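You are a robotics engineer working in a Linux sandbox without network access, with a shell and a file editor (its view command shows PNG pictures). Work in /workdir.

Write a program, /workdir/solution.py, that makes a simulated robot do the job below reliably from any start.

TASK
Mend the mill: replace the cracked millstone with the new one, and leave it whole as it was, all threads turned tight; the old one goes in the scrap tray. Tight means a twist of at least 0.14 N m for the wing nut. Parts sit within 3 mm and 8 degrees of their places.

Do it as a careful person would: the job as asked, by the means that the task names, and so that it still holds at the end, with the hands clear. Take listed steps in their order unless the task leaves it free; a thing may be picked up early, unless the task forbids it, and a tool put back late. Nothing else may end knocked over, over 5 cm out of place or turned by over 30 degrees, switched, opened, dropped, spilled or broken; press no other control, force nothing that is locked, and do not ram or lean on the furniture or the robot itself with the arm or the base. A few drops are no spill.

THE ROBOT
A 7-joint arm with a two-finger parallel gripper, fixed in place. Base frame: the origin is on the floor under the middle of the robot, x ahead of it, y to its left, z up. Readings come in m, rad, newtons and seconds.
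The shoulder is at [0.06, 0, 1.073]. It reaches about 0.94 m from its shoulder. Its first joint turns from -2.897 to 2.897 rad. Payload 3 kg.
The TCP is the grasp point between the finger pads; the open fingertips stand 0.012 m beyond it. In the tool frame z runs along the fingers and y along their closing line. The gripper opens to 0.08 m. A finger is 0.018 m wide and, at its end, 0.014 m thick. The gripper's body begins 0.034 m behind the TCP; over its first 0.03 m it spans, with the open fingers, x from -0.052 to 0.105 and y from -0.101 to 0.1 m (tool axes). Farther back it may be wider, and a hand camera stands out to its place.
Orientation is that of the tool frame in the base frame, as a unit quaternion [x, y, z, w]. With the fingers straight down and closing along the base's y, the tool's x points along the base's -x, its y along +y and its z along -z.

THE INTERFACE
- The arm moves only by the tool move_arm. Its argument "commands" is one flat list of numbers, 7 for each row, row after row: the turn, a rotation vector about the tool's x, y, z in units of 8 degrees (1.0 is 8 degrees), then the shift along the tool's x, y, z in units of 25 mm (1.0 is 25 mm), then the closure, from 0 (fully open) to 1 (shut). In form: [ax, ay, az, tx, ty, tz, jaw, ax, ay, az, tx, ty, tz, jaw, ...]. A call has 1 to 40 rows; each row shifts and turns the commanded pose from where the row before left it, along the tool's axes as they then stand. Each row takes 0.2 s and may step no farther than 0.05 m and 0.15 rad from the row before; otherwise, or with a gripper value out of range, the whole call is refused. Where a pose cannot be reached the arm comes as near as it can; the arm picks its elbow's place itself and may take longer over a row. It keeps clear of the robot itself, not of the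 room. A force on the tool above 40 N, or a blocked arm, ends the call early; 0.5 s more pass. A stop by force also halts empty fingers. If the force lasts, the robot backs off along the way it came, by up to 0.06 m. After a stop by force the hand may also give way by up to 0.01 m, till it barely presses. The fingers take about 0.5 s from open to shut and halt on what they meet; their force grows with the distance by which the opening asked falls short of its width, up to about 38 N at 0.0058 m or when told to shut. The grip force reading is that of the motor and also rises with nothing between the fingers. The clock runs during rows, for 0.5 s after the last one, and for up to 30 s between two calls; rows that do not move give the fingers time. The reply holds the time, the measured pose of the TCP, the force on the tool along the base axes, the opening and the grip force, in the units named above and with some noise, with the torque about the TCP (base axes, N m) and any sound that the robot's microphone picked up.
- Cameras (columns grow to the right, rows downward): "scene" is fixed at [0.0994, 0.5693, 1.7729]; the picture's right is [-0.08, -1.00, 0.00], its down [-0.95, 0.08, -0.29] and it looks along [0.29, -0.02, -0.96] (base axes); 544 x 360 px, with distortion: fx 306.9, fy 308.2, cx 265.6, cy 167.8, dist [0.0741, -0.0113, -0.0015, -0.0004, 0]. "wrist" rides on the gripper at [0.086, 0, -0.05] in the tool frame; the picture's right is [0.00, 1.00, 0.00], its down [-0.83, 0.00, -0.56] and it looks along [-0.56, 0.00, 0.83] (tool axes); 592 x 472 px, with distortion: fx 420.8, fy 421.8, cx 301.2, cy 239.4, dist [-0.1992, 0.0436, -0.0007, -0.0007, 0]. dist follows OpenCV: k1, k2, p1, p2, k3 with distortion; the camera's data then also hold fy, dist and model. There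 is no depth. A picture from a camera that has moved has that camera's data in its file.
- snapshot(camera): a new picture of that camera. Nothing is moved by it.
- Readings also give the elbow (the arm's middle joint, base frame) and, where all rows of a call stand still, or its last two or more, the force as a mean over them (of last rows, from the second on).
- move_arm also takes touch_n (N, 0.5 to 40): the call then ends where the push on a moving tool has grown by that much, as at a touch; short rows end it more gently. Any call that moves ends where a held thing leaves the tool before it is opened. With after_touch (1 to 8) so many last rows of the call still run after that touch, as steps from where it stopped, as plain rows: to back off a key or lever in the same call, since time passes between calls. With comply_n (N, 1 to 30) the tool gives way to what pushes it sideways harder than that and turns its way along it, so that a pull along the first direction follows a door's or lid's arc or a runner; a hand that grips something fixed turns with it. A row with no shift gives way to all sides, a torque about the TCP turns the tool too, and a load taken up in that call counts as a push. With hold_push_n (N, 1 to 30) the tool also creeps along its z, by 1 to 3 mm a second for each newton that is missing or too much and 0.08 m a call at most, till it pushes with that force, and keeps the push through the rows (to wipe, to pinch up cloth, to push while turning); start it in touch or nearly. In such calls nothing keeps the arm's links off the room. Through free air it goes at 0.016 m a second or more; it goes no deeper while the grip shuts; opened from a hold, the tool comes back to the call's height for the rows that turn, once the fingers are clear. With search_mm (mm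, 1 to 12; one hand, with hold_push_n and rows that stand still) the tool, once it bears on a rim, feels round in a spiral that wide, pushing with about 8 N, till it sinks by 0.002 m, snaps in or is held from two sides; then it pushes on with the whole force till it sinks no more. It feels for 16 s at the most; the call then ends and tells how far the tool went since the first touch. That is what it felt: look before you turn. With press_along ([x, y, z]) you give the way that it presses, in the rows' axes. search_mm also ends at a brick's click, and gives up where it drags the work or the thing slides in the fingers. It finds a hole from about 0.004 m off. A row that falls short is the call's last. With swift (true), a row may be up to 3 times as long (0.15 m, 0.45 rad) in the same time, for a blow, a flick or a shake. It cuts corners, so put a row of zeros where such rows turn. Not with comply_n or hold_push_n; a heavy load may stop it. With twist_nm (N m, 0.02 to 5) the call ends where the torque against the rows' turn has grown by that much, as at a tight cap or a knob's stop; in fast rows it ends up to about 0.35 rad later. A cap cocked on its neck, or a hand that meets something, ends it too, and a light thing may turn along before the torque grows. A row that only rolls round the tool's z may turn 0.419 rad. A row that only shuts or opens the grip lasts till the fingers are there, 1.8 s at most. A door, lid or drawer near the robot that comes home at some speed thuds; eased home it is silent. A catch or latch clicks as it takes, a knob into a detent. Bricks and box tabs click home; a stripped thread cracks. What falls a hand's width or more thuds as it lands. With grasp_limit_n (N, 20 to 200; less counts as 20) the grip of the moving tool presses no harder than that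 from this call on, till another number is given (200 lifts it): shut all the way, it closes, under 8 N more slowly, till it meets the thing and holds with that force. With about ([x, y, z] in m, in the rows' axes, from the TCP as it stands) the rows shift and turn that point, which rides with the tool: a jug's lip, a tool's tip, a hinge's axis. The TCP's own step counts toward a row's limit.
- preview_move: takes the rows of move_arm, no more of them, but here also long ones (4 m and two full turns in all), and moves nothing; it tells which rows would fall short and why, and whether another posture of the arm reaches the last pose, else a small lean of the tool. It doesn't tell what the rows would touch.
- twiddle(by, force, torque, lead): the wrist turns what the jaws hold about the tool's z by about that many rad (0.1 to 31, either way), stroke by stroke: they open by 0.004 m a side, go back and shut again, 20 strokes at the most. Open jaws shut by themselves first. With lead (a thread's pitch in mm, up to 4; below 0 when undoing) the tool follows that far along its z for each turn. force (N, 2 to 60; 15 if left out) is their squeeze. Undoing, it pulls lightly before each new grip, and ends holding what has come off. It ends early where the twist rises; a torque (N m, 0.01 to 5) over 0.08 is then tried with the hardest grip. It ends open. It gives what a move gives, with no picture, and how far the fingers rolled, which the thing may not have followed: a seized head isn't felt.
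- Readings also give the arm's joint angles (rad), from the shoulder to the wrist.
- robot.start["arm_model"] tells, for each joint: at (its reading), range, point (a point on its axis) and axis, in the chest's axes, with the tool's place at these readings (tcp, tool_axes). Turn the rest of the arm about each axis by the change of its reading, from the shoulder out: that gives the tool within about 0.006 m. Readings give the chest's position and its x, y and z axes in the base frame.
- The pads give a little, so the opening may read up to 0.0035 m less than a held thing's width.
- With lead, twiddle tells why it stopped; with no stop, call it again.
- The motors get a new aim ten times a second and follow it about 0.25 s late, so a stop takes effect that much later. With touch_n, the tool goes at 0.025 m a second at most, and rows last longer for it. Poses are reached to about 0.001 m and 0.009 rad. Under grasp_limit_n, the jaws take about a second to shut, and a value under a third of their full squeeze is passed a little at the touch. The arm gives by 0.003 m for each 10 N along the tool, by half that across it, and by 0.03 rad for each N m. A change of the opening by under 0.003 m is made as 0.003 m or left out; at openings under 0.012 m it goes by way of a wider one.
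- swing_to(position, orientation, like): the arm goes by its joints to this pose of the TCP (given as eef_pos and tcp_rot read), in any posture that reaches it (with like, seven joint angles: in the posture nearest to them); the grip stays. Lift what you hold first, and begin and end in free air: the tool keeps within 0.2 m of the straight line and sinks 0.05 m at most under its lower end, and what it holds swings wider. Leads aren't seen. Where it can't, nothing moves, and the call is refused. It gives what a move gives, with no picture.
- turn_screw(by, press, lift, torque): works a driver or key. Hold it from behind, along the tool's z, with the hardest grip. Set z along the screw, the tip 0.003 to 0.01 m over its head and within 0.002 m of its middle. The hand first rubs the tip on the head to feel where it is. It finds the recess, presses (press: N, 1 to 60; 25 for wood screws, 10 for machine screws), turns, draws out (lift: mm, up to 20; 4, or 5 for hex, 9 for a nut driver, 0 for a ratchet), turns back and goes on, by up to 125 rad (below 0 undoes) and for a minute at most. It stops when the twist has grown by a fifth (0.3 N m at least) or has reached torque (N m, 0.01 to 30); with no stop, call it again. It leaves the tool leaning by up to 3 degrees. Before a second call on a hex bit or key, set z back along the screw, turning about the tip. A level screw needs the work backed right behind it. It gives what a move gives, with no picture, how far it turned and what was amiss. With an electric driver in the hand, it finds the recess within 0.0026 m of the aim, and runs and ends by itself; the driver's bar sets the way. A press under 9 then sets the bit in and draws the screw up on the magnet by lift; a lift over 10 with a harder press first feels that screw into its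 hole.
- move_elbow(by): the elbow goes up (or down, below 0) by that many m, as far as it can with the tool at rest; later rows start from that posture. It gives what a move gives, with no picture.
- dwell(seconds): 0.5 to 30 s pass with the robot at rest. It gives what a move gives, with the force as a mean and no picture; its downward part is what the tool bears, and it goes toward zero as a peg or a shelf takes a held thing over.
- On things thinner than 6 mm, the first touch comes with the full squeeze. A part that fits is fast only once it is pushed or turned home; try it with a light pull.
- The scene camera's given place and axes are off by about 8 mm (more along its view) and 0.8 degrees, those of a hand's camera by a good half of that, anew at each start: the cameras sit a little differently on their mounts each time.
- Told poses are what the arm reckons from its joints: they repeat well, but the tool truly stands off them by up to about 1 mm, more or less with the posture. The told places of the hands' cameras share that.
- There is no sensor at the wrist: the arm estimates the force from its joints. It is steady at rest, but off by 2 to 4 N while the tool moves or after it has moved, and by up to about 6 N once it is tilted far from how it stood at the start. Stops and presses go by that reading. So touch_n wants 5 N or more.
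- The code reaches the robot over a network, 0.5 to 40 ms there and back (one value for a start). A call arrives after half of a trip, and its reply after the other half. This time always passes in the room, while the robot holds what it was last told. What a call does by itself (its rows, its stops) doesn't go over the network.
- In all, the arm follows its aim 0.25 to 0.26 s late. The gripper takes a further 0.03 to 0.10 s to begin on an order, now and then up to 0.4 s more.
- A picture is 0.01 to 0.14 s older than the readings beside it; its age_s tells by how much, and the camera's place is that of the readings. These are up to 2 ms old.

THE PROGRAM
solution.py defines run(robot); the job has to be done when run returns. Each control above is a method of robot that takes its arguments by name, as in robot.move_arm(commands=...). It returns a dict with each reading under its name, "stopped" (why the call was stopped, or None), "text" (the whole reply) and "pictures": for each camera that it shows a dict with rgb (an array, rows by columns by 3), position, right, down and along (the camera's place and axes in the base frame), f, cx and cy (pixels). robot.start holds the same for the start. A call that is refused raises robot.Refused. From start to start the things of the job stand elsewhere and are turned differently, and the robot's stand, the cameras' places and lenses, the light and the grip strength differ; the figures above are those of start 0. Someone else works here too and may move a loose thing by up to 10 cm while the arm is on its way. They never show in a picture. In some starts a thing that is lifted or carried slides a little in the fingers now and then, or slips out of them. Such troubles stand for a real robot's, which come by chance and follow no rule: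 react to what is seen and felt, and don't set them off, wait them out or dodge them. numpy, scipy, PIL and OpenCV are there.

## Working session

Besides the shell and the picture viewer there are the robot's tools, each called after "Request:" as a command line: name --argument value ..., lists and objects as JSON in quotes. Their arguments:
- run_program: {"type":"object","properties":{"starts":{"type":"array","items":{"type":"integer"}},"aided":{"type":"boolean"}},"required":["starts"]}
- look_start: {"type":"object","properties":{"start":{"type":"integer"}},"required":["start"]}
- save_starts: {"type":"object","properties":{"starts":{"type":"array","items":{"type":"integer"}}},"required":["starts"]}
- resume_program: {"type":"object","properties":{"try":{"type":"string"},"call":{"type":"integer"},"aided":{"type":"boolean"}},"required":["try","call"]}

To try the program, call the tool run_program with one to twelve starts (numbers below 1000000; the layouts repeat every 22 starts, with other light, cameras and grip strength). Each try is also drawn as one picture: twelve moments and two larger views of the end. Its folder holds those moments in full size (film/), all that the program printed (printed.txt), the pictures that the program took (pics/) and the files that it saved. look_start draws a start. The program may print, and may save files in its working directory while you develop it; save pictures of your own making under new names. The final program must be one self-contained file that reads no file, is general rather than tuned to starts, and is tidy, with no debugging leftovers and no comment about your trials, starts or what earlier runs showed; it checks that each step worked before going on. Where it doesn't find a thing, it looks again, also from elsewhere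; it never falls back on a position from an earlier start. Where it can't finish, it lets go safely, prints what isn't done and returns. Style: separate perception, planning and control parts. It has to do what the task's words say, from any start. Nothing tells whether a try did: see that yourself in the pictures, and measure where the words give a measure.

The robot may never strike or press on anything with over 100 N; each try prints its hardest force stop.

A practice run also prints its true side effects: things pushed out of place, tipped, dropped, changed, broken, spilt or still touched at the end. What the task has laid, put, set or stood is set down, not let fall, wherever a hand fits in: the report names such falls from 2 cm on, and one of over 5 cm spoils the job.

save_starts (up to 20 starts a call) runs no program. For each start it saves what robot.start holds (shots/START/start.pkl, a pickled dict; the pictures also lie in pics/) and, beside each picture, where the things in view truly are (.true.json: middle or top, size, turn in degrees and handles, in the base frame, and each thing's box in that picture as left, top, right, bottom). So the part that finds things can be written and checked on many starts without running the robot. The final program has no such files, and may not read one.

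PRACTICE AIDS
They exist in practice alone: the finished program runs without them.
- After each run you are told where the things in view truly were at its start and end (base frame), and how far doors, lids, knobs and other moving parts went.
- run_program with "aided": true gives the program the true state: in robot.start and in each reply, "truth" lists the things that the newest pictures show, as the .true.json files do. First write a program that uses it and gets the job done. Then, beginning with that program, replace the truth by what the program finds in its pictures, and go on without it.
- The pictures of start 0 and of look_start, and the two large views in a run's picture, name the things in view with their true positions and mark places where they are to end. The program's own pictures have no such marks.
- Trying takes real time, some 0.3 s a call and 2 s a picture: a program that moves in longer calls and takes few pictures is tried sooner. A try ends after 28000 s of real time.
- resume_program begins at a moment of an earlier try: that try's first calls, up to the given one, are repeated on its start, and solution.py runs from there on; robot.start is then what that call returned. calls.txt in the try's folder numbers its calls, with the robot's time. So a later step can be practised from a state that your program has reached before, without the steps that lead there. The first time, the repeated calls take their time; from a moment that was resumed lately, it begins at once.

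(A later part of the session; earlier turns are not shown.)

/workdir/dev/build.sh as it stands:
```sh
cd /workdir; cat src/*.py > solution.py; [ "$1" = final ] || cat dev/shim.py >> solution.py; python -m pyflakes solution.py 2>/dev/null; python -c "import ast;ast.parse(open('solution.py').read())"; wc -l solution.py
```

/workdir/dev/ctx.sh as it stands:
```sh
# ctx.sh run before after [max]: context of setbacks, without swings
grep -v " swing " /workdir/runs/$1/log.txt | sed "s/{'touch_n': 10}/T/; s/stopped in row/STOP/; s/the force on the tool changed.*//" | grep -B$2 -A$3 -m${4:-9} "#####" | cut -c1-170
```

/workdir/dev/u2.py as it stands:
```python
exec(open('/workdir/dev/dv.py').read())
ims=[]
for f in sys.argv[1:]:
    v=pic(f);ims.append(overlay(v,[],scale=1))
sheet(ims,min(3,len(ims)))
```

Request:
run_program --starts '[0,1,3,9,11,12,13,16,17,18]' --aided true

```text
start 0: the program ran to its end; ended at 356 s after 258 calls; force stops 0; side effects: none; picture: runs/032_start0/film.png
truly, at the start (base frame, m): seed mill foot middle [0.405, 0.573, 0.815], turned -33.0 degrees; new millstone middle [0.168, 0.645, 0.75], turned 131.0 degrees; runner stone middle [0.405, 0.573, 0.856], turned -33.0 degrees; mill crank middle [0.44, 0.55, 0.887], turned -33.0 degrees; wing nut middle [0.405, 0.573, 0.888], turned -33.0 degrees; cracked millstone middle [0.405, 0.573, 0.832], turned -33.0 degrees; scrap tray top [0.679, 0.41, 0.744], turned -45.0 degrees
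truly, at the end (base frame, m): seed mill foot middle [0.405, 0.573, 0.815], turned -33.0 degrees; new millstone middle [0.168, 0.645, 0.75], turned 131.0 degrees; runner stone middle [0.393, 0.48, 0.768], turned 68.0 degrees; mill crank middle [0.359, 0.357, 0.753], turned 57.0 degrees; wing nut middle [0.343, 0.456, 0.752], turned 63.0 degrees; cracked millstone middle [0.383, 0.54, 0.839], turned -35.0 degrees; scrap tray top [0.679, 0.41, 0.744], turned -45.0 degrees
take off the wing nut: the wing nut slipped out of the fingers
DROP wing nut row 5 pics 13 [   4. -119.   13.] tilt 0
DROP crank row 2 pics 18 [  78. -207.   14.] tilt 91
DROP runner row 4 pics 23 [ 41. -85.  29.] tilt 37
DROP cracked stone row 1 pics 28 [  0. -40. 100.] tilt 109
The mill is mended.

start 1: the program ran to its end; ended at 428 s after 306 calls; force stops 0; side effects: none; picture: runs/032_start1/film.png
truly, at the start (base frame, m): seed mill foot middle [0.588, 0.545, 0.815], turned -70.0 degrees; new millstone middle [0.417, 0.471, 0.75], turned 19.0 degrees; runner stone middle [0.588, 0.545, 0.856], turned -70.0 degrees; mill crank middle [0.603, 0.506, 0.887], turned -70.0 degrees; wing nut middle [0.588, 0.545, 0.888], turned -70.0 degrees; cracked millstone middle [0.588, 0.545, 0.832], turned -70.0 degrees; scrap tray top [0.785, 0.375, 0.744], turned -45.0 degrees
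truly, at the end (base frame, m): 
DROP wing nut row 3 pics 10 [ 36. -71.  30.] tilt 0
DROP crank row 2 pics 15 [ 247. -223.   13.] tilt 91
DROP runner row 0 pics 20 [  3.   2. 116.] tilt 0
put the cracked stone in the scrap tray: something keeps the fingers off the cracked stone
put the cracked stone in the scrap tray: something keeps the fingers off the cracked stone
put the cracked stone in the scrap tray: something keeps the fingers off the cracked stone
put the cracked stone in the scrap tray: something keeps the fingers off the cracked stone
put the cracked stone in the scrap tray: something keeps the fingers off the cracked stone
put the cracked stone in the scrap tray: something keeps the fingers off the cracked stone
put the cracked stone in the scrap tray: something keeps the fingers off the cracked stone
DROP cracked stone row 3 pics 39 ?
Not done: put the cracked stone in the scrap tray

start 3: the program ran to its end; ended at 348 s after 249 calls; force stops 0; side effects: quern worn was dropped, not set down; picture: runs/032_start3/film.png
truly, at the start (base frame, m): seed mill foot middle [0.5, 0.505, 0.815], turned 19.0 degrees; new millstone middle [0.226, 0.505, 0.75], turned -65.0 degrees; runner stone middle [0.5, 0.505, 0.856], turned 19.0 degrees; mill crank middle [0.54, 0.518, 0.887], turned 19.0 degrees; wing nut middle [0.5, 0.505, 0.888], turned 19.0 degrees; cracked millstone middle [0.5, 0.505, 0.832], turned 19.0 degrees; scrap tray top [0.679, 0.339, 0.744], turned -45.0 degrees
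truly, at the end (base frame, m): seed mill foot middle [0.5, 0.505, 0.815], turned 19.0 degrees; new millstone middle [0.226, 0.505, 0.75], turned -65.0 degrees; runner stone middle [0.453, 0.428, 0.779], turned -112.0 degrees; mill crank middle [0.49, 0.338, 0.753], turned 26.0 degrees; cracked millstone middle [0.394, 0.48, 0.765], turned 95.0 degrees; scrap tray top [0.679, 0.339, 0.744], turned -45.0 degrees
DROP wing nut row 2 pics 10 [-57. -52.  26.] tilt 120
DROP crank row 4 pics 15 [ -64. -155.   13.] tilt 91
DROP runner row 1 pics 20 [-67. -57.  39.] tilt 162
DROP cracked stone row 3 pics 25 [-108.   10.   25.] tilt 34
The mill is mended.

start 9: the program ran to its end; ended at 373 s after 256 calls; force stops 0; side effects: none; picture: runs/032_start9/film.png
truly, at the start (base frame, m): seed mill foot middle [0.577, -0.018, 0.815], turned -51.0 degrees; new millstone middle [0.742, 0.203, 0.75], turned 59.0 degrees; runner stone middle [0.577, -0.018, 0.856], turned -51.0 degrees; mill crank middle [0.604, -0.05, 0.887], turned -51.0 degrees; wing nut middle [0.577, -0.018, 0.888], turned -51.0 degrees; cracked millstone middle [0.577, -0.018, 0.832], turned -51.0 degrees; scrap tray top [0.77, -0.24, 0.744], turned -90.0 degrees
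truly, at the end (base frame, m): seed mill foot middle [0.576, -0.018, 0.815], turned -51.0 degrees; new millstone middle [0.742, 0.203, 0.75], turned 59.0 degrees; runner stone middle [0.496, -0.011, 0.781], turned -60.0 degrees; mill crank middle [0.501, -0.048, 0.782], turned -48.0 degrees; wing nut middle [0.456, -0.016, 0.752], turned 103.0 degrees; cracked millstone middle [0.576, -0.018, 0.832], turned -51.0 degrees; scrap tray top [0.77, -0.24, 0.744], turned -90.0 degrees
DROP wing nut row 5 pics 10 [-79. -90.  13.] tilt 0
DROP crank row 4 pics 15 [-24. -74.  43.] tilt 0
DROP runner row 0 pics 20 [  1.  -1. 117.] tilt 0
put the cracked stone in the scrap tray: the cracked stone is not where it was
DROP cracked stone row 4 pics 28 [ 0. -0. 93.] tilt 0
The mill is mended.

start 11: the program ran to its end; ended at 344 s after 236 calls; force stops 0; side effects: quern runner on the floor; quern worn was dropped, not set down; picture: runs/032_start11/film.png
truly, at the start (base frame, m): seed mill foot middle [0.549, -0.055, 0.815], turned -85.0 degrees; new millstone middle [0.647, 0.106, 0.75], turned -176.0 degrees; runner stone middle [0.549, -0.055, 0.856], turned -85.0 degrees; mill crank middle [0.552, -0.097, 0.887], turned -85.0 degrees; wing nut middle [0.549, -0.055, 0.888], turned -85.0 degrees; cracked millstone middle [0.549, -0.055, 0.832], turned -85.0 degrees; scrap tray top [0.67, -0.34, 0.744], turned -90.0 degrees
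truly, at the end (base frame, m): seed mill foot middle [0.548, -0.055, 0.815], turned -85.0 degrees; new millstone middle [0.647, 0.106, 0.75], turned -176.0 degrees; runner stone middle [-0.188, 0.863, 0.028], turned 139.0 degrees; mill crank middle [0.414, -0.102, 0.749], turned -55.0 degrees; wing nut middle [0.433, -0.204, 0.752], turned 47.0 degrees; cracked millstone middle [0.454, -0.047, 0.761], turned -86.0 degrees; scrap tray top [0.67, -0.34, 0.744], turned -90.0 degrees
DROP wing nut row 0 pics 10 [ -1.  -1. 156.] tilt 0
DROP crank row 2 pics 15 [  30. -127.    9.] tilt 158
DROP runner row 3 pics 20 [-974. -663. -712.] tilt 86
DROP cracked stone row 4 pics 25 [-16. -94.  21.] tilt 23
The mill is mended.

start 12: the program ran to its end; ended at 352 s after 239 calls; force stops 0; side effects: quern worn was dropped, not set down; picture: runs/032_start12/film.png
truly, at the start (base frame, m): seed mill foot middle [0.624, -0.007, 0.815], turned -73.0 degrees; new millstone middle [0.58, 0.202, 0.75], turned 64.0 degrees; runner stone middle [0.624, -0.007, 0.856], turned -73.0 degrees; mill crank middle [0.637, -0.047, 0.887], turned -73.0 degrees; wing nut middle [0.624, -0.007, 0.888], turned -73.0 degrees; cracked millstone middle [0.624, -0.007, 0.832], turned -73.0 degrees; scrap tray top [0.67, -0.24, 0.744], turned -90.0 degrees
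truly, at the end (base frame, m): seed mill foot middle [0.624, -0.007, 0.815], turned -73.0 degrees; new millstone middle [0.58, 0.202, 0.75], turned 64.0 degrees; runner stone middle [0.517, -0.022, 0.767], turned -78.0 degrees; mill crank middle [0.477, -0.024, 0.759], turned -88.0 degrees; wing nut middle [0.486, 0.013, 0.752], turned 91.0 degrees; cracked millstone middle [0.535, -0.066, 0.769], turned 5.0 degrees; scrap tray top [0.67, -0.24, 0.744], turned -90.0 degrees
DROP wing nut row 5 pics 10 [ -35. -108.   12.] tilt 0
DROP crank row 5 pics 15 [ -15. -125.   19.] tilt 91
DROP runner row 1 pics 20 [-27. -93.  41.] tilt 155
DROP cracked stone row 4 pics 25 [  29. -102.   29.] tilt 56
The mill is mended.

start 13: the program ran to its end; ended at 356 s after 251 calls; force stops 0; side effects: none; picture: runs/032_start13/film.png
truly, at the start (base frame, m): seed mill foot middle [0.519, 0.456, 0.815], turned -66.0 degrees; new millstone middle [0.318, 0.696, 0.75], turned -99.0 degrees; runner stone middle [0.519, 0.456, 0.856], turned -66.0 degrees; mill crank middle [0.536, 0.417, 0.887], turned -66.0 degrees; wing nut middle [0.519, 0.456, 0.888], turned -66.0 degrees; cracked millstone middle [0.519, 0.456, 0.832], turned -66.0 degrees; scrap tray top [0.75, 0.339, 0.744], turned -45.0 degrees
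truly, at the end (base frame, m): seed mill foot middle [0.519, 0.455, 0.815], turned -66.0 degrees; new millstone middle [0.318, 0.696, 0.75], turned -99.0 degrees; runner stone middle [0.366, 0.386, 0.768], turned 174.0 degrees; mill crank middle [0.565, 0.19, 0.749], turned 114.0 degrees; wing nut middle [0.403, 0.409, 0.749], turned 75.0 degrees; cracked millstone middle [0.519, 0.455, 0.832], turned -66.0 degrees; scrap tray top [0.75, 0.339, 0.744], turned -45.0 degrees
DROP wing nut row 4 pics 10 [  -2. -132.   10.] tilt 90
DROP crank row 3 pics 15 [261. -66.  10.] tilt 158
DROP runner row 2 pics 20 [   1. -168.   29.] tilt 86
DROP cracked stone row 0 pics 25 [ 0. -0. 93.] tilt 0
The mill is mended.

start 16: the program ran to its end; ended at 335 s after 239 calls; force stops 0; side effects: quern worn was dropped, not set down; picture: runs/032_start16/film.png
truly, at the start (base frame, m): seed mill foot middle [0.551, 0.527, 0.815], turned -69.0 degrees; new millstone middle [0.304, 0.677, 0.75], turned 20.0 degrees; runner stone middle [0.551, 0.527, 0.856], turned -69.0 degrees; mill crank middle [0.566, 0.488, 0.887], turned -69.0 degrees; wing nut middle [0.551, 0.527, 0.888], turned -69.0 degrees; cracked millstone middle [0.551, 0.527, 0.832], turned -69.0 degrees; scrap tray top [0.75, 0.339, 0.744], turned -45.0 degrees
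truly, at the end (base frame, m): seed mill foot middle [0.551, 0.527, 0.815], turned -69.0 degrees; new millstone middle [0.304, 0.677, 0.75], turned 20.0 degrees; runner stone middle [0.436, 0.429, 0.754], turned -95.0 degrees; mill crank middle [0.458, 0.277, 0.753], turned 9.0 degrees; wing nut middle [0.432, 0.375, 0.752], turned 44.0 degrees; cracked millstone middle [0.551, 0.527, 0.832], turned -62.0 degrees; scrap tray top [0.75, 0.339, 0.744], turned -45.0 degrees
DROP wing nut row 5 pics 10 [  50. -104.   12.] tilt 0
DROP crank row 5 pics 15 [ 200. -176.   13.] tilt 91
DROP runner row 5 pics 20 [  50. -143.   14.] tilt 0
DROP cracked stone row 0 pics 25 [-1. -0. 92.] tilt 0
The mill is mended.

start 17: the program ran to its end; ended at 419 s after 314 calls; force stops 0; side effects: none; picture: runs/032_start17/film.png
truly, at the start (base frame, m): seed mill foot middle [0.626, 0.089, 0.815], turned -106.0 degrees; new millstone middle [0.491, 0.271, 0.75], turned -30.0 degrees; runner stone middle [0.626, 0.089, 0.856], turned -106.0 degrees; mill crank middle [0.614, 0.049, 0.887], turned -106.0 degrees; wing nut middle [0.626, 0.089, 0.888], turned -106.0 degrees; cracked millstone middle [0.626, 0.089, 0.832], turned -106.0 degrees; scrap tray top [0.67, -0.24, 0.744], turned -90.0 degrees
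truly, at the end (base frame, m): seed mill foot middle [0.625, 0.089, 0.815], turned -106.0 degrees; new millstone middle [0.491, 0.271, 0.75], turned -30.0 degrees; runner stone middle [0.626, 0.09, 0.856], turned -104.0 degrees; mill crank middle [0.615, 0.046, 0.883], turned -103.0 degrees; wing nut middle [0.395, 0.149, 0.749], turned -83.0 degrees; scrap tray top [0.67, -0.24, 0.744], turned -90.0 degrees; seed mill leaflet middle [0.949, 0.085, 0.873], turned -82.0 degrees; scrap tray middle [0.67, -0.24, 0.752], turned -90.0 degrees
DROP wing nut row 4 pics 10 [   6. -238.    9.] tilt 90
DROP crank row 0 pics 15 [ 44.  -0. 143.] tilt 12
take off the runner: the runner is not where it was
take off the runner: something keeps the fingers off the runner
take off the runner: something keeps the fingers off the runner
take off the runner: something keeps the fingers off the runner
take off the runner: something keeps the fingers off the runner
take off the runner: something keeps the fingers off the runner
put the cracked stone in the scrap tray: the cracked stone is not where it was
put the cracked stone in the scrap tray: the cracked stone is not where it was
put the cracked stone in the scrap tray: the cracked stone is not where it was
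put the cracked stone in the scrap tray: the cracked stone is not where it was
put the cracked stone in the scrap tray: the cracked stone is not where it was
put the cracked stone in the scrap tray: the cracked stone is not where it was
Not done: take off the runner; put the cracked stone in the scrap tray

start 18: the program ran to its end; ended at 337 s after 241 calls; force stops 0; side effects: quern worn was dropped, not set down; picture: runs/032_start18/film.png
truly, at the start (base frame, m): seed mill foot middle [0.758, 0.057, 0.815], turned -93.0 degrees; new millstone middle [0.576, 0.209, 0.75], turned 128.0 degrees; runner stone middle [0.758, 0.057, 0.856], turned -93.0 degrees; mill crank middle [0.756, 0.015, 0.887], turned -93.0 degrees; wing nut middle [0.758, 0.057, 0.888], turned -93.0 degrees; cracked millstone middle [0.758, 0.057, 0.832], turned -93.0 degrees; scrap tray top [0.67, -0.19, 0.744], turned -90.0 degrees
truly, at the end (base frame, m): seed mill foot middle [0.757, 0.057, 0.815], turned -93.0 degrees; new millstone middle [0.576, 0.209, 0.75], turned 128.0 degrees; runner stone middle [0.555, 0.032, 0.763], turned 129.0 degrees; mill crank middle [0.513, 0.016, 0.753], turned -61.0 degrees; wing nut middle [0.634, -0.005, 0.748], turned -82.0 degrees; cracked millstone middle [0.604, 0.029, 0.765], turned -104.0 degrees; scrap tray top [0.67, -0.19, 0.744], turned -90.0 degrees
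DROP wing nut row 2 pics 10 [ 28. -90.   9.] tilt 90
DROP crank row 3 pics 15 [  36. -147.   13.] tilt 91
DROP runner row 2 pics 20 [  32. -153.   28.] tilt 86
DROP cracked stone row 2 pics 25 [  38. -151.   25.] tilt 43
The mill is mended.
```

```bash
cd /workdir && bash dev/ctx.sh 032_start0 5 8 1; OMP_NUM_THREADS=1 python dev/u2.py runs/032_start0/028.pkl runs/032_start3/025.pkl runs/032_start13/015.pkl runs/032_start13/020.pkl runs/032_start12/020.pkl runs/032_start11/015.pkl
```

```text
c148 t197.9 move_3 p[404.8 572.8 902.0] g15.8 F[-1, 0, 0] Mz0.00 q3 0.22 q7 -2.32  
c149 t199.0 move_3 p[404.6 572.9 898.7] g15.8 F[0, 0, 2] Mz-0.03 q3 0.22 q7 -2.32  
c150 t199.7 move_1 p[404.6 572.8 898.7] g15.8 F[0, 0, 2] Mz-0.04 q3 0.22 q7 -2.32  
c151 t201.8 move_5T p[405.5 570.8 915.4] g0.0 F[-1, 0, 1] Mz0.06 q3 0.22 q7 -2.31 STOP 5: the held thing left the tool; the commanded pose is now the measured one 
c152 t202.9 move_1 p[405.6 570.7 915.3] g60.1 F[0, 0, 1] Mz0.08 q3 0.22 q7 -2.31  
##### take off the wing nut: the wing nut slipped out of the fingers
c153 t204.2 move_4 p[406.1 570.4 989.3] g60.1 F[0, 0, 0] Mz0.14 q3 0.25 q7 -2.33  
c155 pic 010
      SEE mill q0.86 [404.3 573.4 739.0] yaw[-32.6] tilt[0.0] ERR [-0.7 0.4 -1.0] yaw [0.4] truetilt 0  
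      SEE wing nut q0.87 [404.1 573.6 881.4] yaw[174.8] tilt[0.0] ERR [-0.9 0.6 -2.4] yaw [-1.2] truetilt 0  
c157 t208.8 move_3 p[404.1 574.3 930.5] g60.1 F[-1, 2, 1] Mz0.11 q3 0.06 q7 -2.00  
c158 t209.5 move_1 p[404.2 574.2 930.7] g60.1 F[-1, 2, 1] Mz0.10 q3 0.06 q7 -2.00  
c159 pic 011
      SEE wing nut q0.87 [404.1 572.8 882.6] yaw[175.6] tilt[0.3] ERR [-0.9 -0.2 -1.2] yaw [-0.4] truetilt 0  
```

View /workdir/dev/a.png

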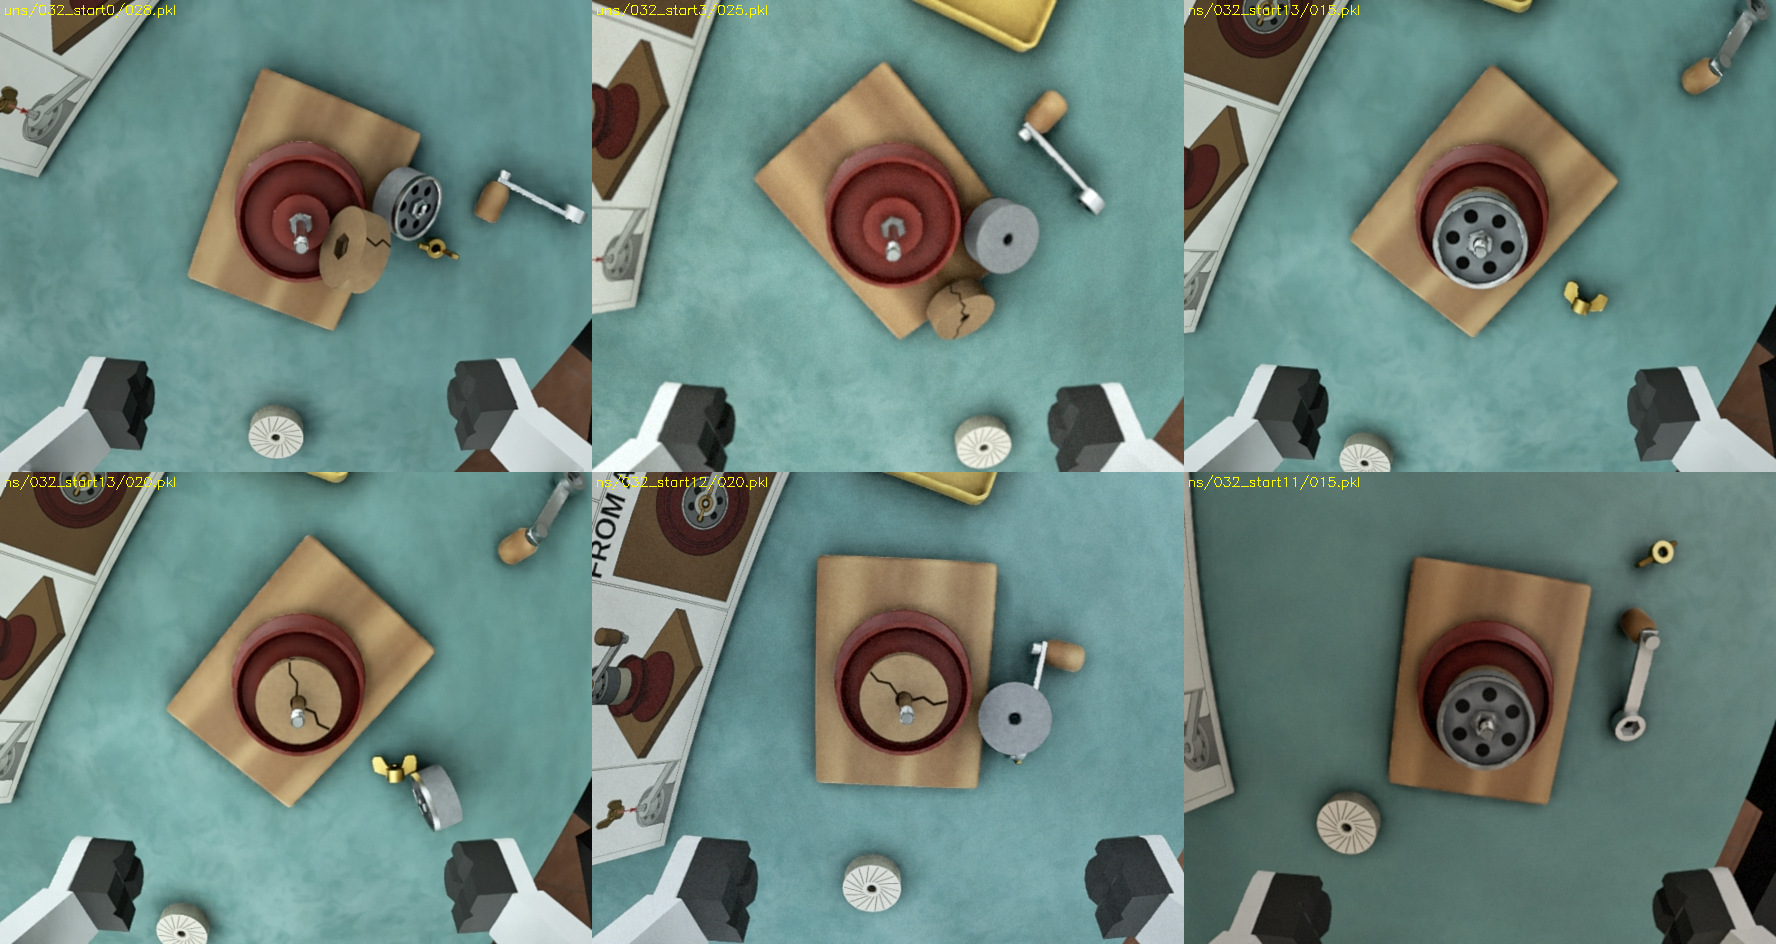

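```bash
cd /workdir && bash dev/build.sh && wc -l src/*.py && cat src/10_geometry.py src/20_shape.py src/25_parts.py
```

```text
1713 solution.py
  111 src/10_geometry.py
  100 src/20_shape.py
  230 src/25_parts.py
  263 src/30_view.py
   75 src/35_find.py
  114 src/38_eyes.py
   63 src/40_kinematics.py
  167 src/45_planner.py
   57 src/50_arm.py
  230 src/60_handler.py
   95 src/65_nut.py
  127 src/70_job.py
 1632 total
"""Mend the seed mill: take it apart, scrap the cracked stone and rebuild it with the new one."""
import collections
import functools
import itertools

import cv2
import numpy as np
from scipy.spatial import ConvexHull
from scipy.spatial.transform import Rotation

rad = np.radians
UP = np.array([0.0, 0.0, 1.0])

TABLE = 0.74            # height of the table top; heights on the mill count from it
SPINDLE_TIP = 0.150
THREAD_TOP = 0.144      # the nut's underside stands this high where its thread takes
PITCH = 0.00125
CRANK_LEAD = rad(9)     # the nut drags the crank back by about this much as it gets tight
CRANK_DROOP = rad(12)   # the crank tips by this much while no nut holds it down
OPEN = 0.08             # the gripper's widest opening
LEANS = rad([-33, 52])   # between these the hand's body stays clear of the table
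SHOULDER = np.array([0.06, 0.0, 0.0])


class Setback(Exception):
    """Something did not go as planned; the step looks again and starts over."""


# ---------------------------------------------------------------- geometry

def turn(vector):
    return Rotation.from_rotvec(vector).as_matrix()


def turn_vector(matrix):
    return Rotation.from_matrix(matrix).as_rotvec()


def frame(position=(0, 0, 0), axes=np.eye(3)):
    pose = np.eye(4)
    pose[:3, :3], pose[:3, 3] = axes, position
    return pose


def tool_pose(reading):
    return frame(reading['eef_pos'], Rotation.from_quat(reading['tcp_rot']).as_matrix())


def upright(position, yaw):
    return frame(position, turn(UP * yaw))


def invert(pose):
    return frame(-pose[:3, :3].T @ pose[:3, 3], pose[:3, :3].T)


def carry(pose, points):
    return np.asarray(points) @ pose[:3, :3].T + pose[:3, 3]


def shifted(pose, shift):
    return frame(pose[:3, 3] + shift, pose[:3, :3])


def turned(pose, vector, centre):
    """The pose after a turn about a point, both given in the base frame."""
    return frame(centre, turn(vector)) @ frame(-np.asarray(centre)) @ pose


def yaw_of(pose):
    return np.arctan2(pose[1, 0], pose[0, 0])


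def tilt_of(pose):
    return np.arccos(np.clip(pose[2, 2], -1, 1))


def wrap(angle, period=2 * np.pi):
    return (angle + period / 2) % period - period / 2


def bearing(point):
    return np.arctan2(point[..., 1] - SHOULDER[1], point[..., 0] - SHOULDER[0])


def heading(angle):
    return np.stack([np.cos(angle), np.sin(angle), np.zeros_like(angle, dtype=float)], -1)


def length(vector):
    return np.linalg.norm(vector, axis=-1)


def apart(first, second):
    """The level distance between points."""
    return length((first - second)[..., :2])


def pose_error(pose, guess):
    return np.r_[pose[:3, 3] - guess[:3, 3], turn_vector(pose[:3, :3] @ guess[:3, :3].T)]


def hand(yaw, lean=0.0):
    """Tool axes with x toward yaw and the fingers down; a lean tips them toward yaw."""
    return turn(UP * yaw) @ np.diag([1.0, -1.0, -1.0]) @ turn([0, lean, 0])


def nudged(pose, change):
    return frame(pose[:3, 3] + change[:3], turn(change[3:]) @ pose[:3, :3])


# ---------------------------------------------------------------- shapes of the things

class Shape:
    """A rigid thing as the edges that a picture shows of it and the convex solids that fill it.

    Edges run anticlockwise seen from above; their sign says whether the inner side is the
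    brighter (1) or the darker (-1) one, or that this is unknown (0).
    """

    def __init__(self, spacing):
        self.spacing = spacing
        self.marks = np.zeros((0, 7))
        self.cones = []
        self.solids = []

    def line(self, start, end, sign=0):
        start, end = np.array(start, float), np.array(end, float)
        count = max(2, int(length(end - start) / self.spacing))
        points = start + np.outer((np.arange(count) + 0.5) / count, end - start)
        self._mark(points, np.tile((end - start) / length(end - start), (count, 1)), sign)

    def loop(self, corners, sign=0):
        for start, end in zip(corners, np.roll(corners, -1, 0)):
            self.line(start, end, sign)

    def ring(self, radius, z, sign=0, centre=(0, 0)):
        count = max(12, int(2 * np.pi * radius / self.spacing))
        angles = np.arange(count) * 2 * np.pi / count
        self._mark(radius * heading(angles) + [*centre, z], heading(angles + np.pi / 2), sign)

    def cone(self, low_radius, low, high_radius, high, centre=(0, 0), outline=True):
        around = heading(np.arange(24) * np.pi / 12)
        self.solid(np.vstack([low_radius * around + [*centre, low], high_radius * around + [*centre, high]]))
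        if outline:
            self.cones.append((low_radius, low, high_radius, high, np.array([*centre, 0.0])))

    def block(self, low, high):
        self.solid(np.array(list(itertools.product(*zip(low, high)))))

    def solid(self, corners):
        planes = np.unique(np.round(ConvexHull(corners).equations, 6), axis=0)
        self.solids.append((corners, planes))

    def add(self, other, z):
        """Take in another shape that stands z higher."""
        self.marks = np.vstack([self.marks, other.marks + np.eye(7)[2] * z])
        self.cones += [(first, low + z, second, high + z, centre) for first, low, second, high, centre in other.cones]
        for corners, _ in other.solids:
            self.solid(corners + z * UP)

    def _mark(self, points, tangents, sign):
        self.marks = np.vstack([self.marks, np.column_stack([points, tangents, np.full(len(points), sign)])])

    def edges(self, eye):
        """Edge samples (point, tangent, sign), with the outlines of round parts as seen from eye."""
        marks = [self.marks]
        for low_radius, low, high_radius, high, centre in self.cones:
            away = eye - centre
            radius = low_radius + (high_radius - low_radius) * (away[2] - low) / (high - low)
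            if abs(radius) >= length(away[:2]):
                continue
            count = max(2, int((high - low) / self.spacing))
            for side in (-1, 1):
                out = heading(np.arctan2(away[1], away[0]) + side * np.arccos(radius / length(away[:2])))
                run = (high_radius - low_radius) * out + (high - low) * UP
                points = centre + low_radius * out + low * UP + np.outer((np.arange(count) + 0.5) / count, run)
                marks.append(np.column_stack([points, np.tile([*run / length(run), 0], (count, 1))]))
        return np.vstack(marks)

    def hides(self, points, eye, margin):
        """Which points lie behind the solids, grown by margin; all in the shape's own frame."""
        hidden = np.zeros(len(points), bool)
        for _, planes in self.solids:
            start = points @ planes[:, :3].T + planes[:, 3] - margin
            rate = (eye - points) @ planes[:, :3].T + 1e-12
            crossing = -start / rate
            enter = np.where(rate < 0, crossing, 0).max(1).clip(0)
            leave = np.where(rate > 0, crossing, 1).min(1).clip(None, 1)
            hidden |= enter < leave
        return hidden

    def distance(self, points):
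        """A lower bound of each point's distance from the solids, below zero inside them."""
        return np.min([(points @ planes[:, :3].T + planes[:, 3]).max(-1) for _, planes in self.solids], 0)

    def corners(self):
        return np.vstack([corners for corners, _ in self.solids])

    def skin(self, spacing):
        """Points spread over the solids' faces."""
        shares = np.array([(a, b, 30 - a - b) for a in range(31) for b in range(31 - a)]) / 30
        points = np.vstack([shares @ corners[face] for corners, _ in self.solids
                            for face in ConvexHull(corners).simplices])
        return points[np.unique(np.round(points / spacing), axis=0, return_index=True)[1]]


def rectangle(half_x, half_y, z):
    return np.array([[half_x, half_y, z], [-half_x, half_y, z], [-half_x, -half_y, z], [half_x, -half_y, z]])


def foot_shape():
    shape = Shape(0.004)
    shape.block([-0.0997, -0.0746, 0], [0.0997, 0.0746, 0.016])
    shape.loop(rectangle(0.0997, 0.0746, 0.0155), 1)
    shape.cone(0.0578, 0.022, 0.024, 0.040, outline=False)
    shape.ring(0.0578, 0.022, -1)
    shape.cone(0.044, 0.058, 0.0488, 0.0735, outline=False)
    shape.ring(0.0488, 0.0735)
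    shape.ring(0.0457, 0.0735, -1)
    shape.cone(0.021, 0.030, 0.021, 0.082, outline=False)
    shape.ring(0.021, 0.082, 1)
    shape.cone(0.004, 0.087, 0.004, SPINDLE_TIP - 0.001)
    shape.ring(0.003, SPINDLE_TIP, 1)
    return shape


def stone_shape(grooved):
    shape = Shape(0.002)
    shape.cone(0.0288, 0, 0.0288, 0.02)
    shape.ring(0.0288, 0)
    shape.ring(0.0288, 0.02)
    if grooved:
        for angle in rad(np.arange(-1.7, 358, 20)):
            for y, sign in ((0.0066, 1), (0.0055, -1)):
                shape.line(*carry(upright(0.02 * UP, angle), [[0.0075, y, 0], [0.026, y, 0]]), sign)
    return shape


def runner_shape():
    shape = Shape(0.002)
    shape.cone(0.029, 0, 0.029, 0.022)
    shape.cone(0.009, 0.022, 0.009, 0.028, outline=False)
    shape.ring(0.029, 0)
    shape.ring(0.029, 0.026)
    shape.ring(0.0261, 0.026, -1)
    for angle in rad(np.arange(0, 360, 60)):
        shape.ring(0.0044, 0.0218, -1, 0.0174 * heading(angle)[:2])
    return shape


def crank_shape():
    shape, knob = Shape(0.0015), (0.0857, 0)
    shape.cone(0.014, 0, 0.014, 0.0118)
    shape.ring(0.014, 0)
    shape.ring(0.014, 0.0118)
    shape.ring(0.0058, 0.0118)
    shape.block([0, -0.007, 0.0075], [0.093, 0.007, 0.0115])
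    for y, z in itertools.product((-0.007, 0.007), (0.0077, 0.0113)):
        shape.line([0.014, y, z], [0.08, y, z])
    shape.ring(0.0055, 0, centre=knob)
    shape.cone(0.0055, 0, 0.0055, 0.0075, knob)
    shape.cone(0.0065, 0.0115, 0.0117, 0.021, knob)
    shape.cone(0.0117, 0.021, 0.0117, 0.044, knob)
    shape.cone(0.0117, 0.044, 0.008, 0.048, knob, outline=False)
    return shape


def nut_shape():
    shape = Shape(0.0012)
    shape.cone(0.009, 0, 0.009, 0.012)
    shape.ring(0.009, 0)
    shape.ring(0.009, 0.012)
    shape.ring(0.0049, 0.012, -1)
    wing = 0.001 * np.array([[7.2, 12], [10.8, 22], [13.5, 24.2], [18.4, 23.6], [20.6, 21], [20.4, 12], [18, 9], [9, 4.5]])
    for side in (-1, 1):
        faces = [np.array([[side * x, y, z] for x, z in wing]) for y in (-0.00195, 0.00195)]
        shape.solid(np.vstack(faces))
        for face in faces:
            for start, end in zip(face, face[1:]):
                shape.line(start, end)
    return shape


def tray_shape():
    shape = Shape(0.005)
    shape.block([-0.075, -0.06, 0], [0.075, 0.06, 0.004])
    for side in (-1, 1):
        shape.block([side * 0.072, -0.06, 0], [side * 0.075, 0.06, 0.025])
        shape.block([-0.075, side * 0.057, 0], [0.075, side * 0.06, 0.025])
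    shape.loop(rectangle(0.0746, 0.0596, 0.0246), 1)
    shape.loop(rectangle(0.0722, 0.0572, 0.0249), -1)
    shape.loop(rectangle(0.0746, 0.0596, 0.001))
    return shape


def leaflet_shape():
    """The sheet leans back from the middle of its lower edge, toward y."""
    shape = Shape(0.008)
    sheet = np.array([[-0.211, 0, 0.002], [0.211, 0, 0.002], [0.211, 0.15, 0.265], [-0.211, 0.15, 0.265]])
    shape.solid(np.vstack([sheet, [[-0.211, 0.19, 0], [0.211, 0.19, 0]]]))
    shape.loop(sheet)
    return shape


@functools.lru_cache(maxsize=None)
def finger_shape(gap):
    shape = Shape(0.002)
    for side in (-1, 1):
        tip = [[x, side * (gap / 2 + y), z] for x in (-0.009, 0.009) for y in (0, 0.0145) for z in (-0.005, 0.011)]
        root = [[x, side * (gap / 2 + y), -0.034] for x in (-0.011, 0.011) for y in (0.010, 0.032)]
        shape.solid(np.array(tip))
        shape.solid(np.array(tip[::2] + root))
    return shape


def palm_shape():
    shape = Shape(0.01)
    shape.solid(np.vstack([rectangle(0.022, 0.102, -0.034), rectangle(0.032, 0.104, -0.06), rectangle(0.032, 0.104, -0.1)]))
    shape.cone(0.052, -0.2, 0.052, -0.046)
    camera = (0.03, -0.04), (0.07, -0.04), (0.106, -0.059), (0.106, -0.09), (0.03, -0.09)
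    shape.solid(np.array([[x, y, z] for x, z in camera for y in (-0.022, 0.022)]))
    return shape


Grasp = collections.namedtuple('Grasp', 'tool opening width cost', defaults=[0.0])


class Thing:
    """Something on the table: what is known of its kind, and its pose when it was last seen.

    colour is the one by which it is spotted; that colour covers about area (m^2) around spot.
    symmetry is the turn about its axis after which it looks the same; lying lists how it can rest
    when it has fallen over, as a roll about its x axis after a turn about its own axis (degrees).
    """

    def __init__(self, name, shape, colour, area, spot, symmetry, lying=()):
        self.name, self.shape, self.colour, self.area = name, shape, colour, area
        self.spot, self.symmetry = np.array(spot, float), rad(symmetry)
        self.rests = [self.resting(frame(axes=turn([roll, 0, 0]) @ turn(UP * spin)), 0)
                      for roll, spin in rad([(0, 0), *lying])]
        self.pose, self.seen = np.eye(4), False

    @property
    def position(self):
        return self.pose[:3, 3]

    @property
    def middle(self):
        return carry(self.pose, self.spot)

    def resting(self, pose, floor):
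        """The pose, raised or lowered till the thing's lowest point is at the floor's height."""
        return shifted(pose, UP * (floor - carry(pose, self.shape.corners())[:, 2].min()))


class Part(Thing):
    """A thing that goes on the spindle, at the height seat; its grasps are given in its own frame.

    grasps serve while it stands. When it has fallen, the fingers close along its x axis at the
    place and with the width of the grasp crosswise, so that leaning the hand rights it.
    play lists turns (vectors, in degrees) that it may take between the shut fingers.
    """

    def __init__(self, name, seat, grasps, crosswise, *looks, play=np.zeros((1, 3)), **more):
        super().__init__(name, *looks, **more)
        self.seat, self.grasps, self.crosswise, self.play = seat, grasps, crosswise, rad(play)

    @property
    def fallen(self):
        return tilt_of(self.pose) > rad(25)


class World:
    """All things of the job, and which part the hand holds at which pose in the tool's frame."""

    def __init__(self):
        by_rim = [Grasp(frame(0.016 * UP, hand(yaw, rad(45))), OPEN, 0.0575) for yaw in rad(np.arange(0, 360, 10))]
        by_arm = [Grasp(frame([0.047, 0, 0.0145], hand(np.pi, -lean)), 0.036, 0.0132, 2 * lean) for lean in rad([0, 13, 26])]
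        by_hub = [Grasp(frame(0.016 * UP, hand(yaw)), 0.06, 0.0168) for yaw in (0, np.pi)]
        by_knob = Grasp(frame([0.0857, 0, 0.0325]), 0.04, 0.0225)
        by_wings = Grasp(frame(0.0165 * UP), 0.056, 0.039)
        self.mill = Thing('mill', foot_shape(), 'tan', 0.03, [0, 0, 0.016], 180)
        self.tray = Thing('scrap tray', tray_shape(), 'yellow', 0.02, [0, 0, 0.015], 180)
        self.leaflet = Thing('leaflet', leaflet_shape(), 'white', 0.13, [0, 0, 0], 360)
        self.old = Part('cracked stone', 0.082, by_rim, by_rim[0], stone_shape(False), 'grey', 0.003, [0, 0, 0.01], 10,
                        lying=[(90, 0)])
        self.new = Part('new stone', 0.082, by_rim, by_rim[0], stone_shape(True), 'white', 0.003, [0, 0, 0.012], 20,
                        lying=[(90, 0), (90, 10), (180, 0)], play=np.outer([-7, 0, 7], UP))
        self.runner = Part('runner', 0.102, by_rim, by_rim[0], runner_shape(), 'grey', 0.003, [0, 0, 0.014], 60,
                           lying=[(90, 0), (90, 20), (90, 40), (180, 0)], play=np.outer([-10, 0, 10], UP))
        self.crank = Part('crank', 0.124, by_arm, by_knob, crank_shape(), 'white', 0.0016, [0.03, 0, 0.01], 360,
                          lying=[(-90, -1.5), (90, 1.5)], play=np.outer([-9, -4, 0, 4, 9], [0, 1, 0]))
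        self.nut = Part('wing nut', 0.136, by_hub, by_wings, nut_shape(), 'yellow', 0.0006, [0, 0, 0.012], 180,
                        lying=[(90, 0), (90, -18), (90, 18), (120, 0), (180, 0)], play=np.outer(range(-24, 25, 8), UP))
        self.stack = [self.old, self.runner, self.crank, self.nut]
        self.parts = [self.new, *self.stack]
        self.held, self.grip = None, None

    def whole_mill(self):
        """The mill as one thing, with its stack of parts on it."""
        shape = foot_shape()
        for part in self.stack:
            shape.add(part.shape, part.seat)
        return Thing('mill', shape, self.mill.colour, self.mill.area, self.mill.spot, 360)

    def standing(self):
        return [thing for thing in (self.mill, self.tray, self.leaflet, *self.parts)
                if thing.seen and thing is not self.held]

    def bodies(self, *without):
        return [(thing.shape, thing.pose) for thing in self.standing() if thing not in without]

    def on_spindle(self, height, yaw):
        return upright(self.mill.position + height * UP, yaw)

    def height(self, part):
        """How high a part's underside stands on the spindle."""
        return part.position[2] - self.mill.position[2]

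    def mounted(self):
        """The parts that are on the spindle, or were when last seen."""
        return [part for part in self.parts if part is not self.held
                and apart(part.position, self.mill.position) < 0.008 and part.position[2] > TABLE + 0.07]

    def scrapped(self):
        return self.floor(self.old.middle, self.old) == TABLE + 0.004 and self.old.middle[2] < TABLE + 0.04

    def floor(self, point, thing):
        """The height of what bears a thing at this point: the mill's board, the tray or the table."""
        for bearer, half_size, height in ((self.mill, [0.1, 0.075], 0.016), (self.tray, [0.075, 0.06], 0.004)):
            if thing in self.parts and bearer.seen and np.all(abs(carry(invert(bearer.pose), point)[:2]) < half_size):
                return TABLE + height
        return TABLE


def drooping(pose, angle):
    """The pose of the crank once it has tipped over the rim of the runner's boss by this angle."""
    return turned(pose, angle * pose[:3, 1], carry(pose, [0.013, 0, 0.006]))
```

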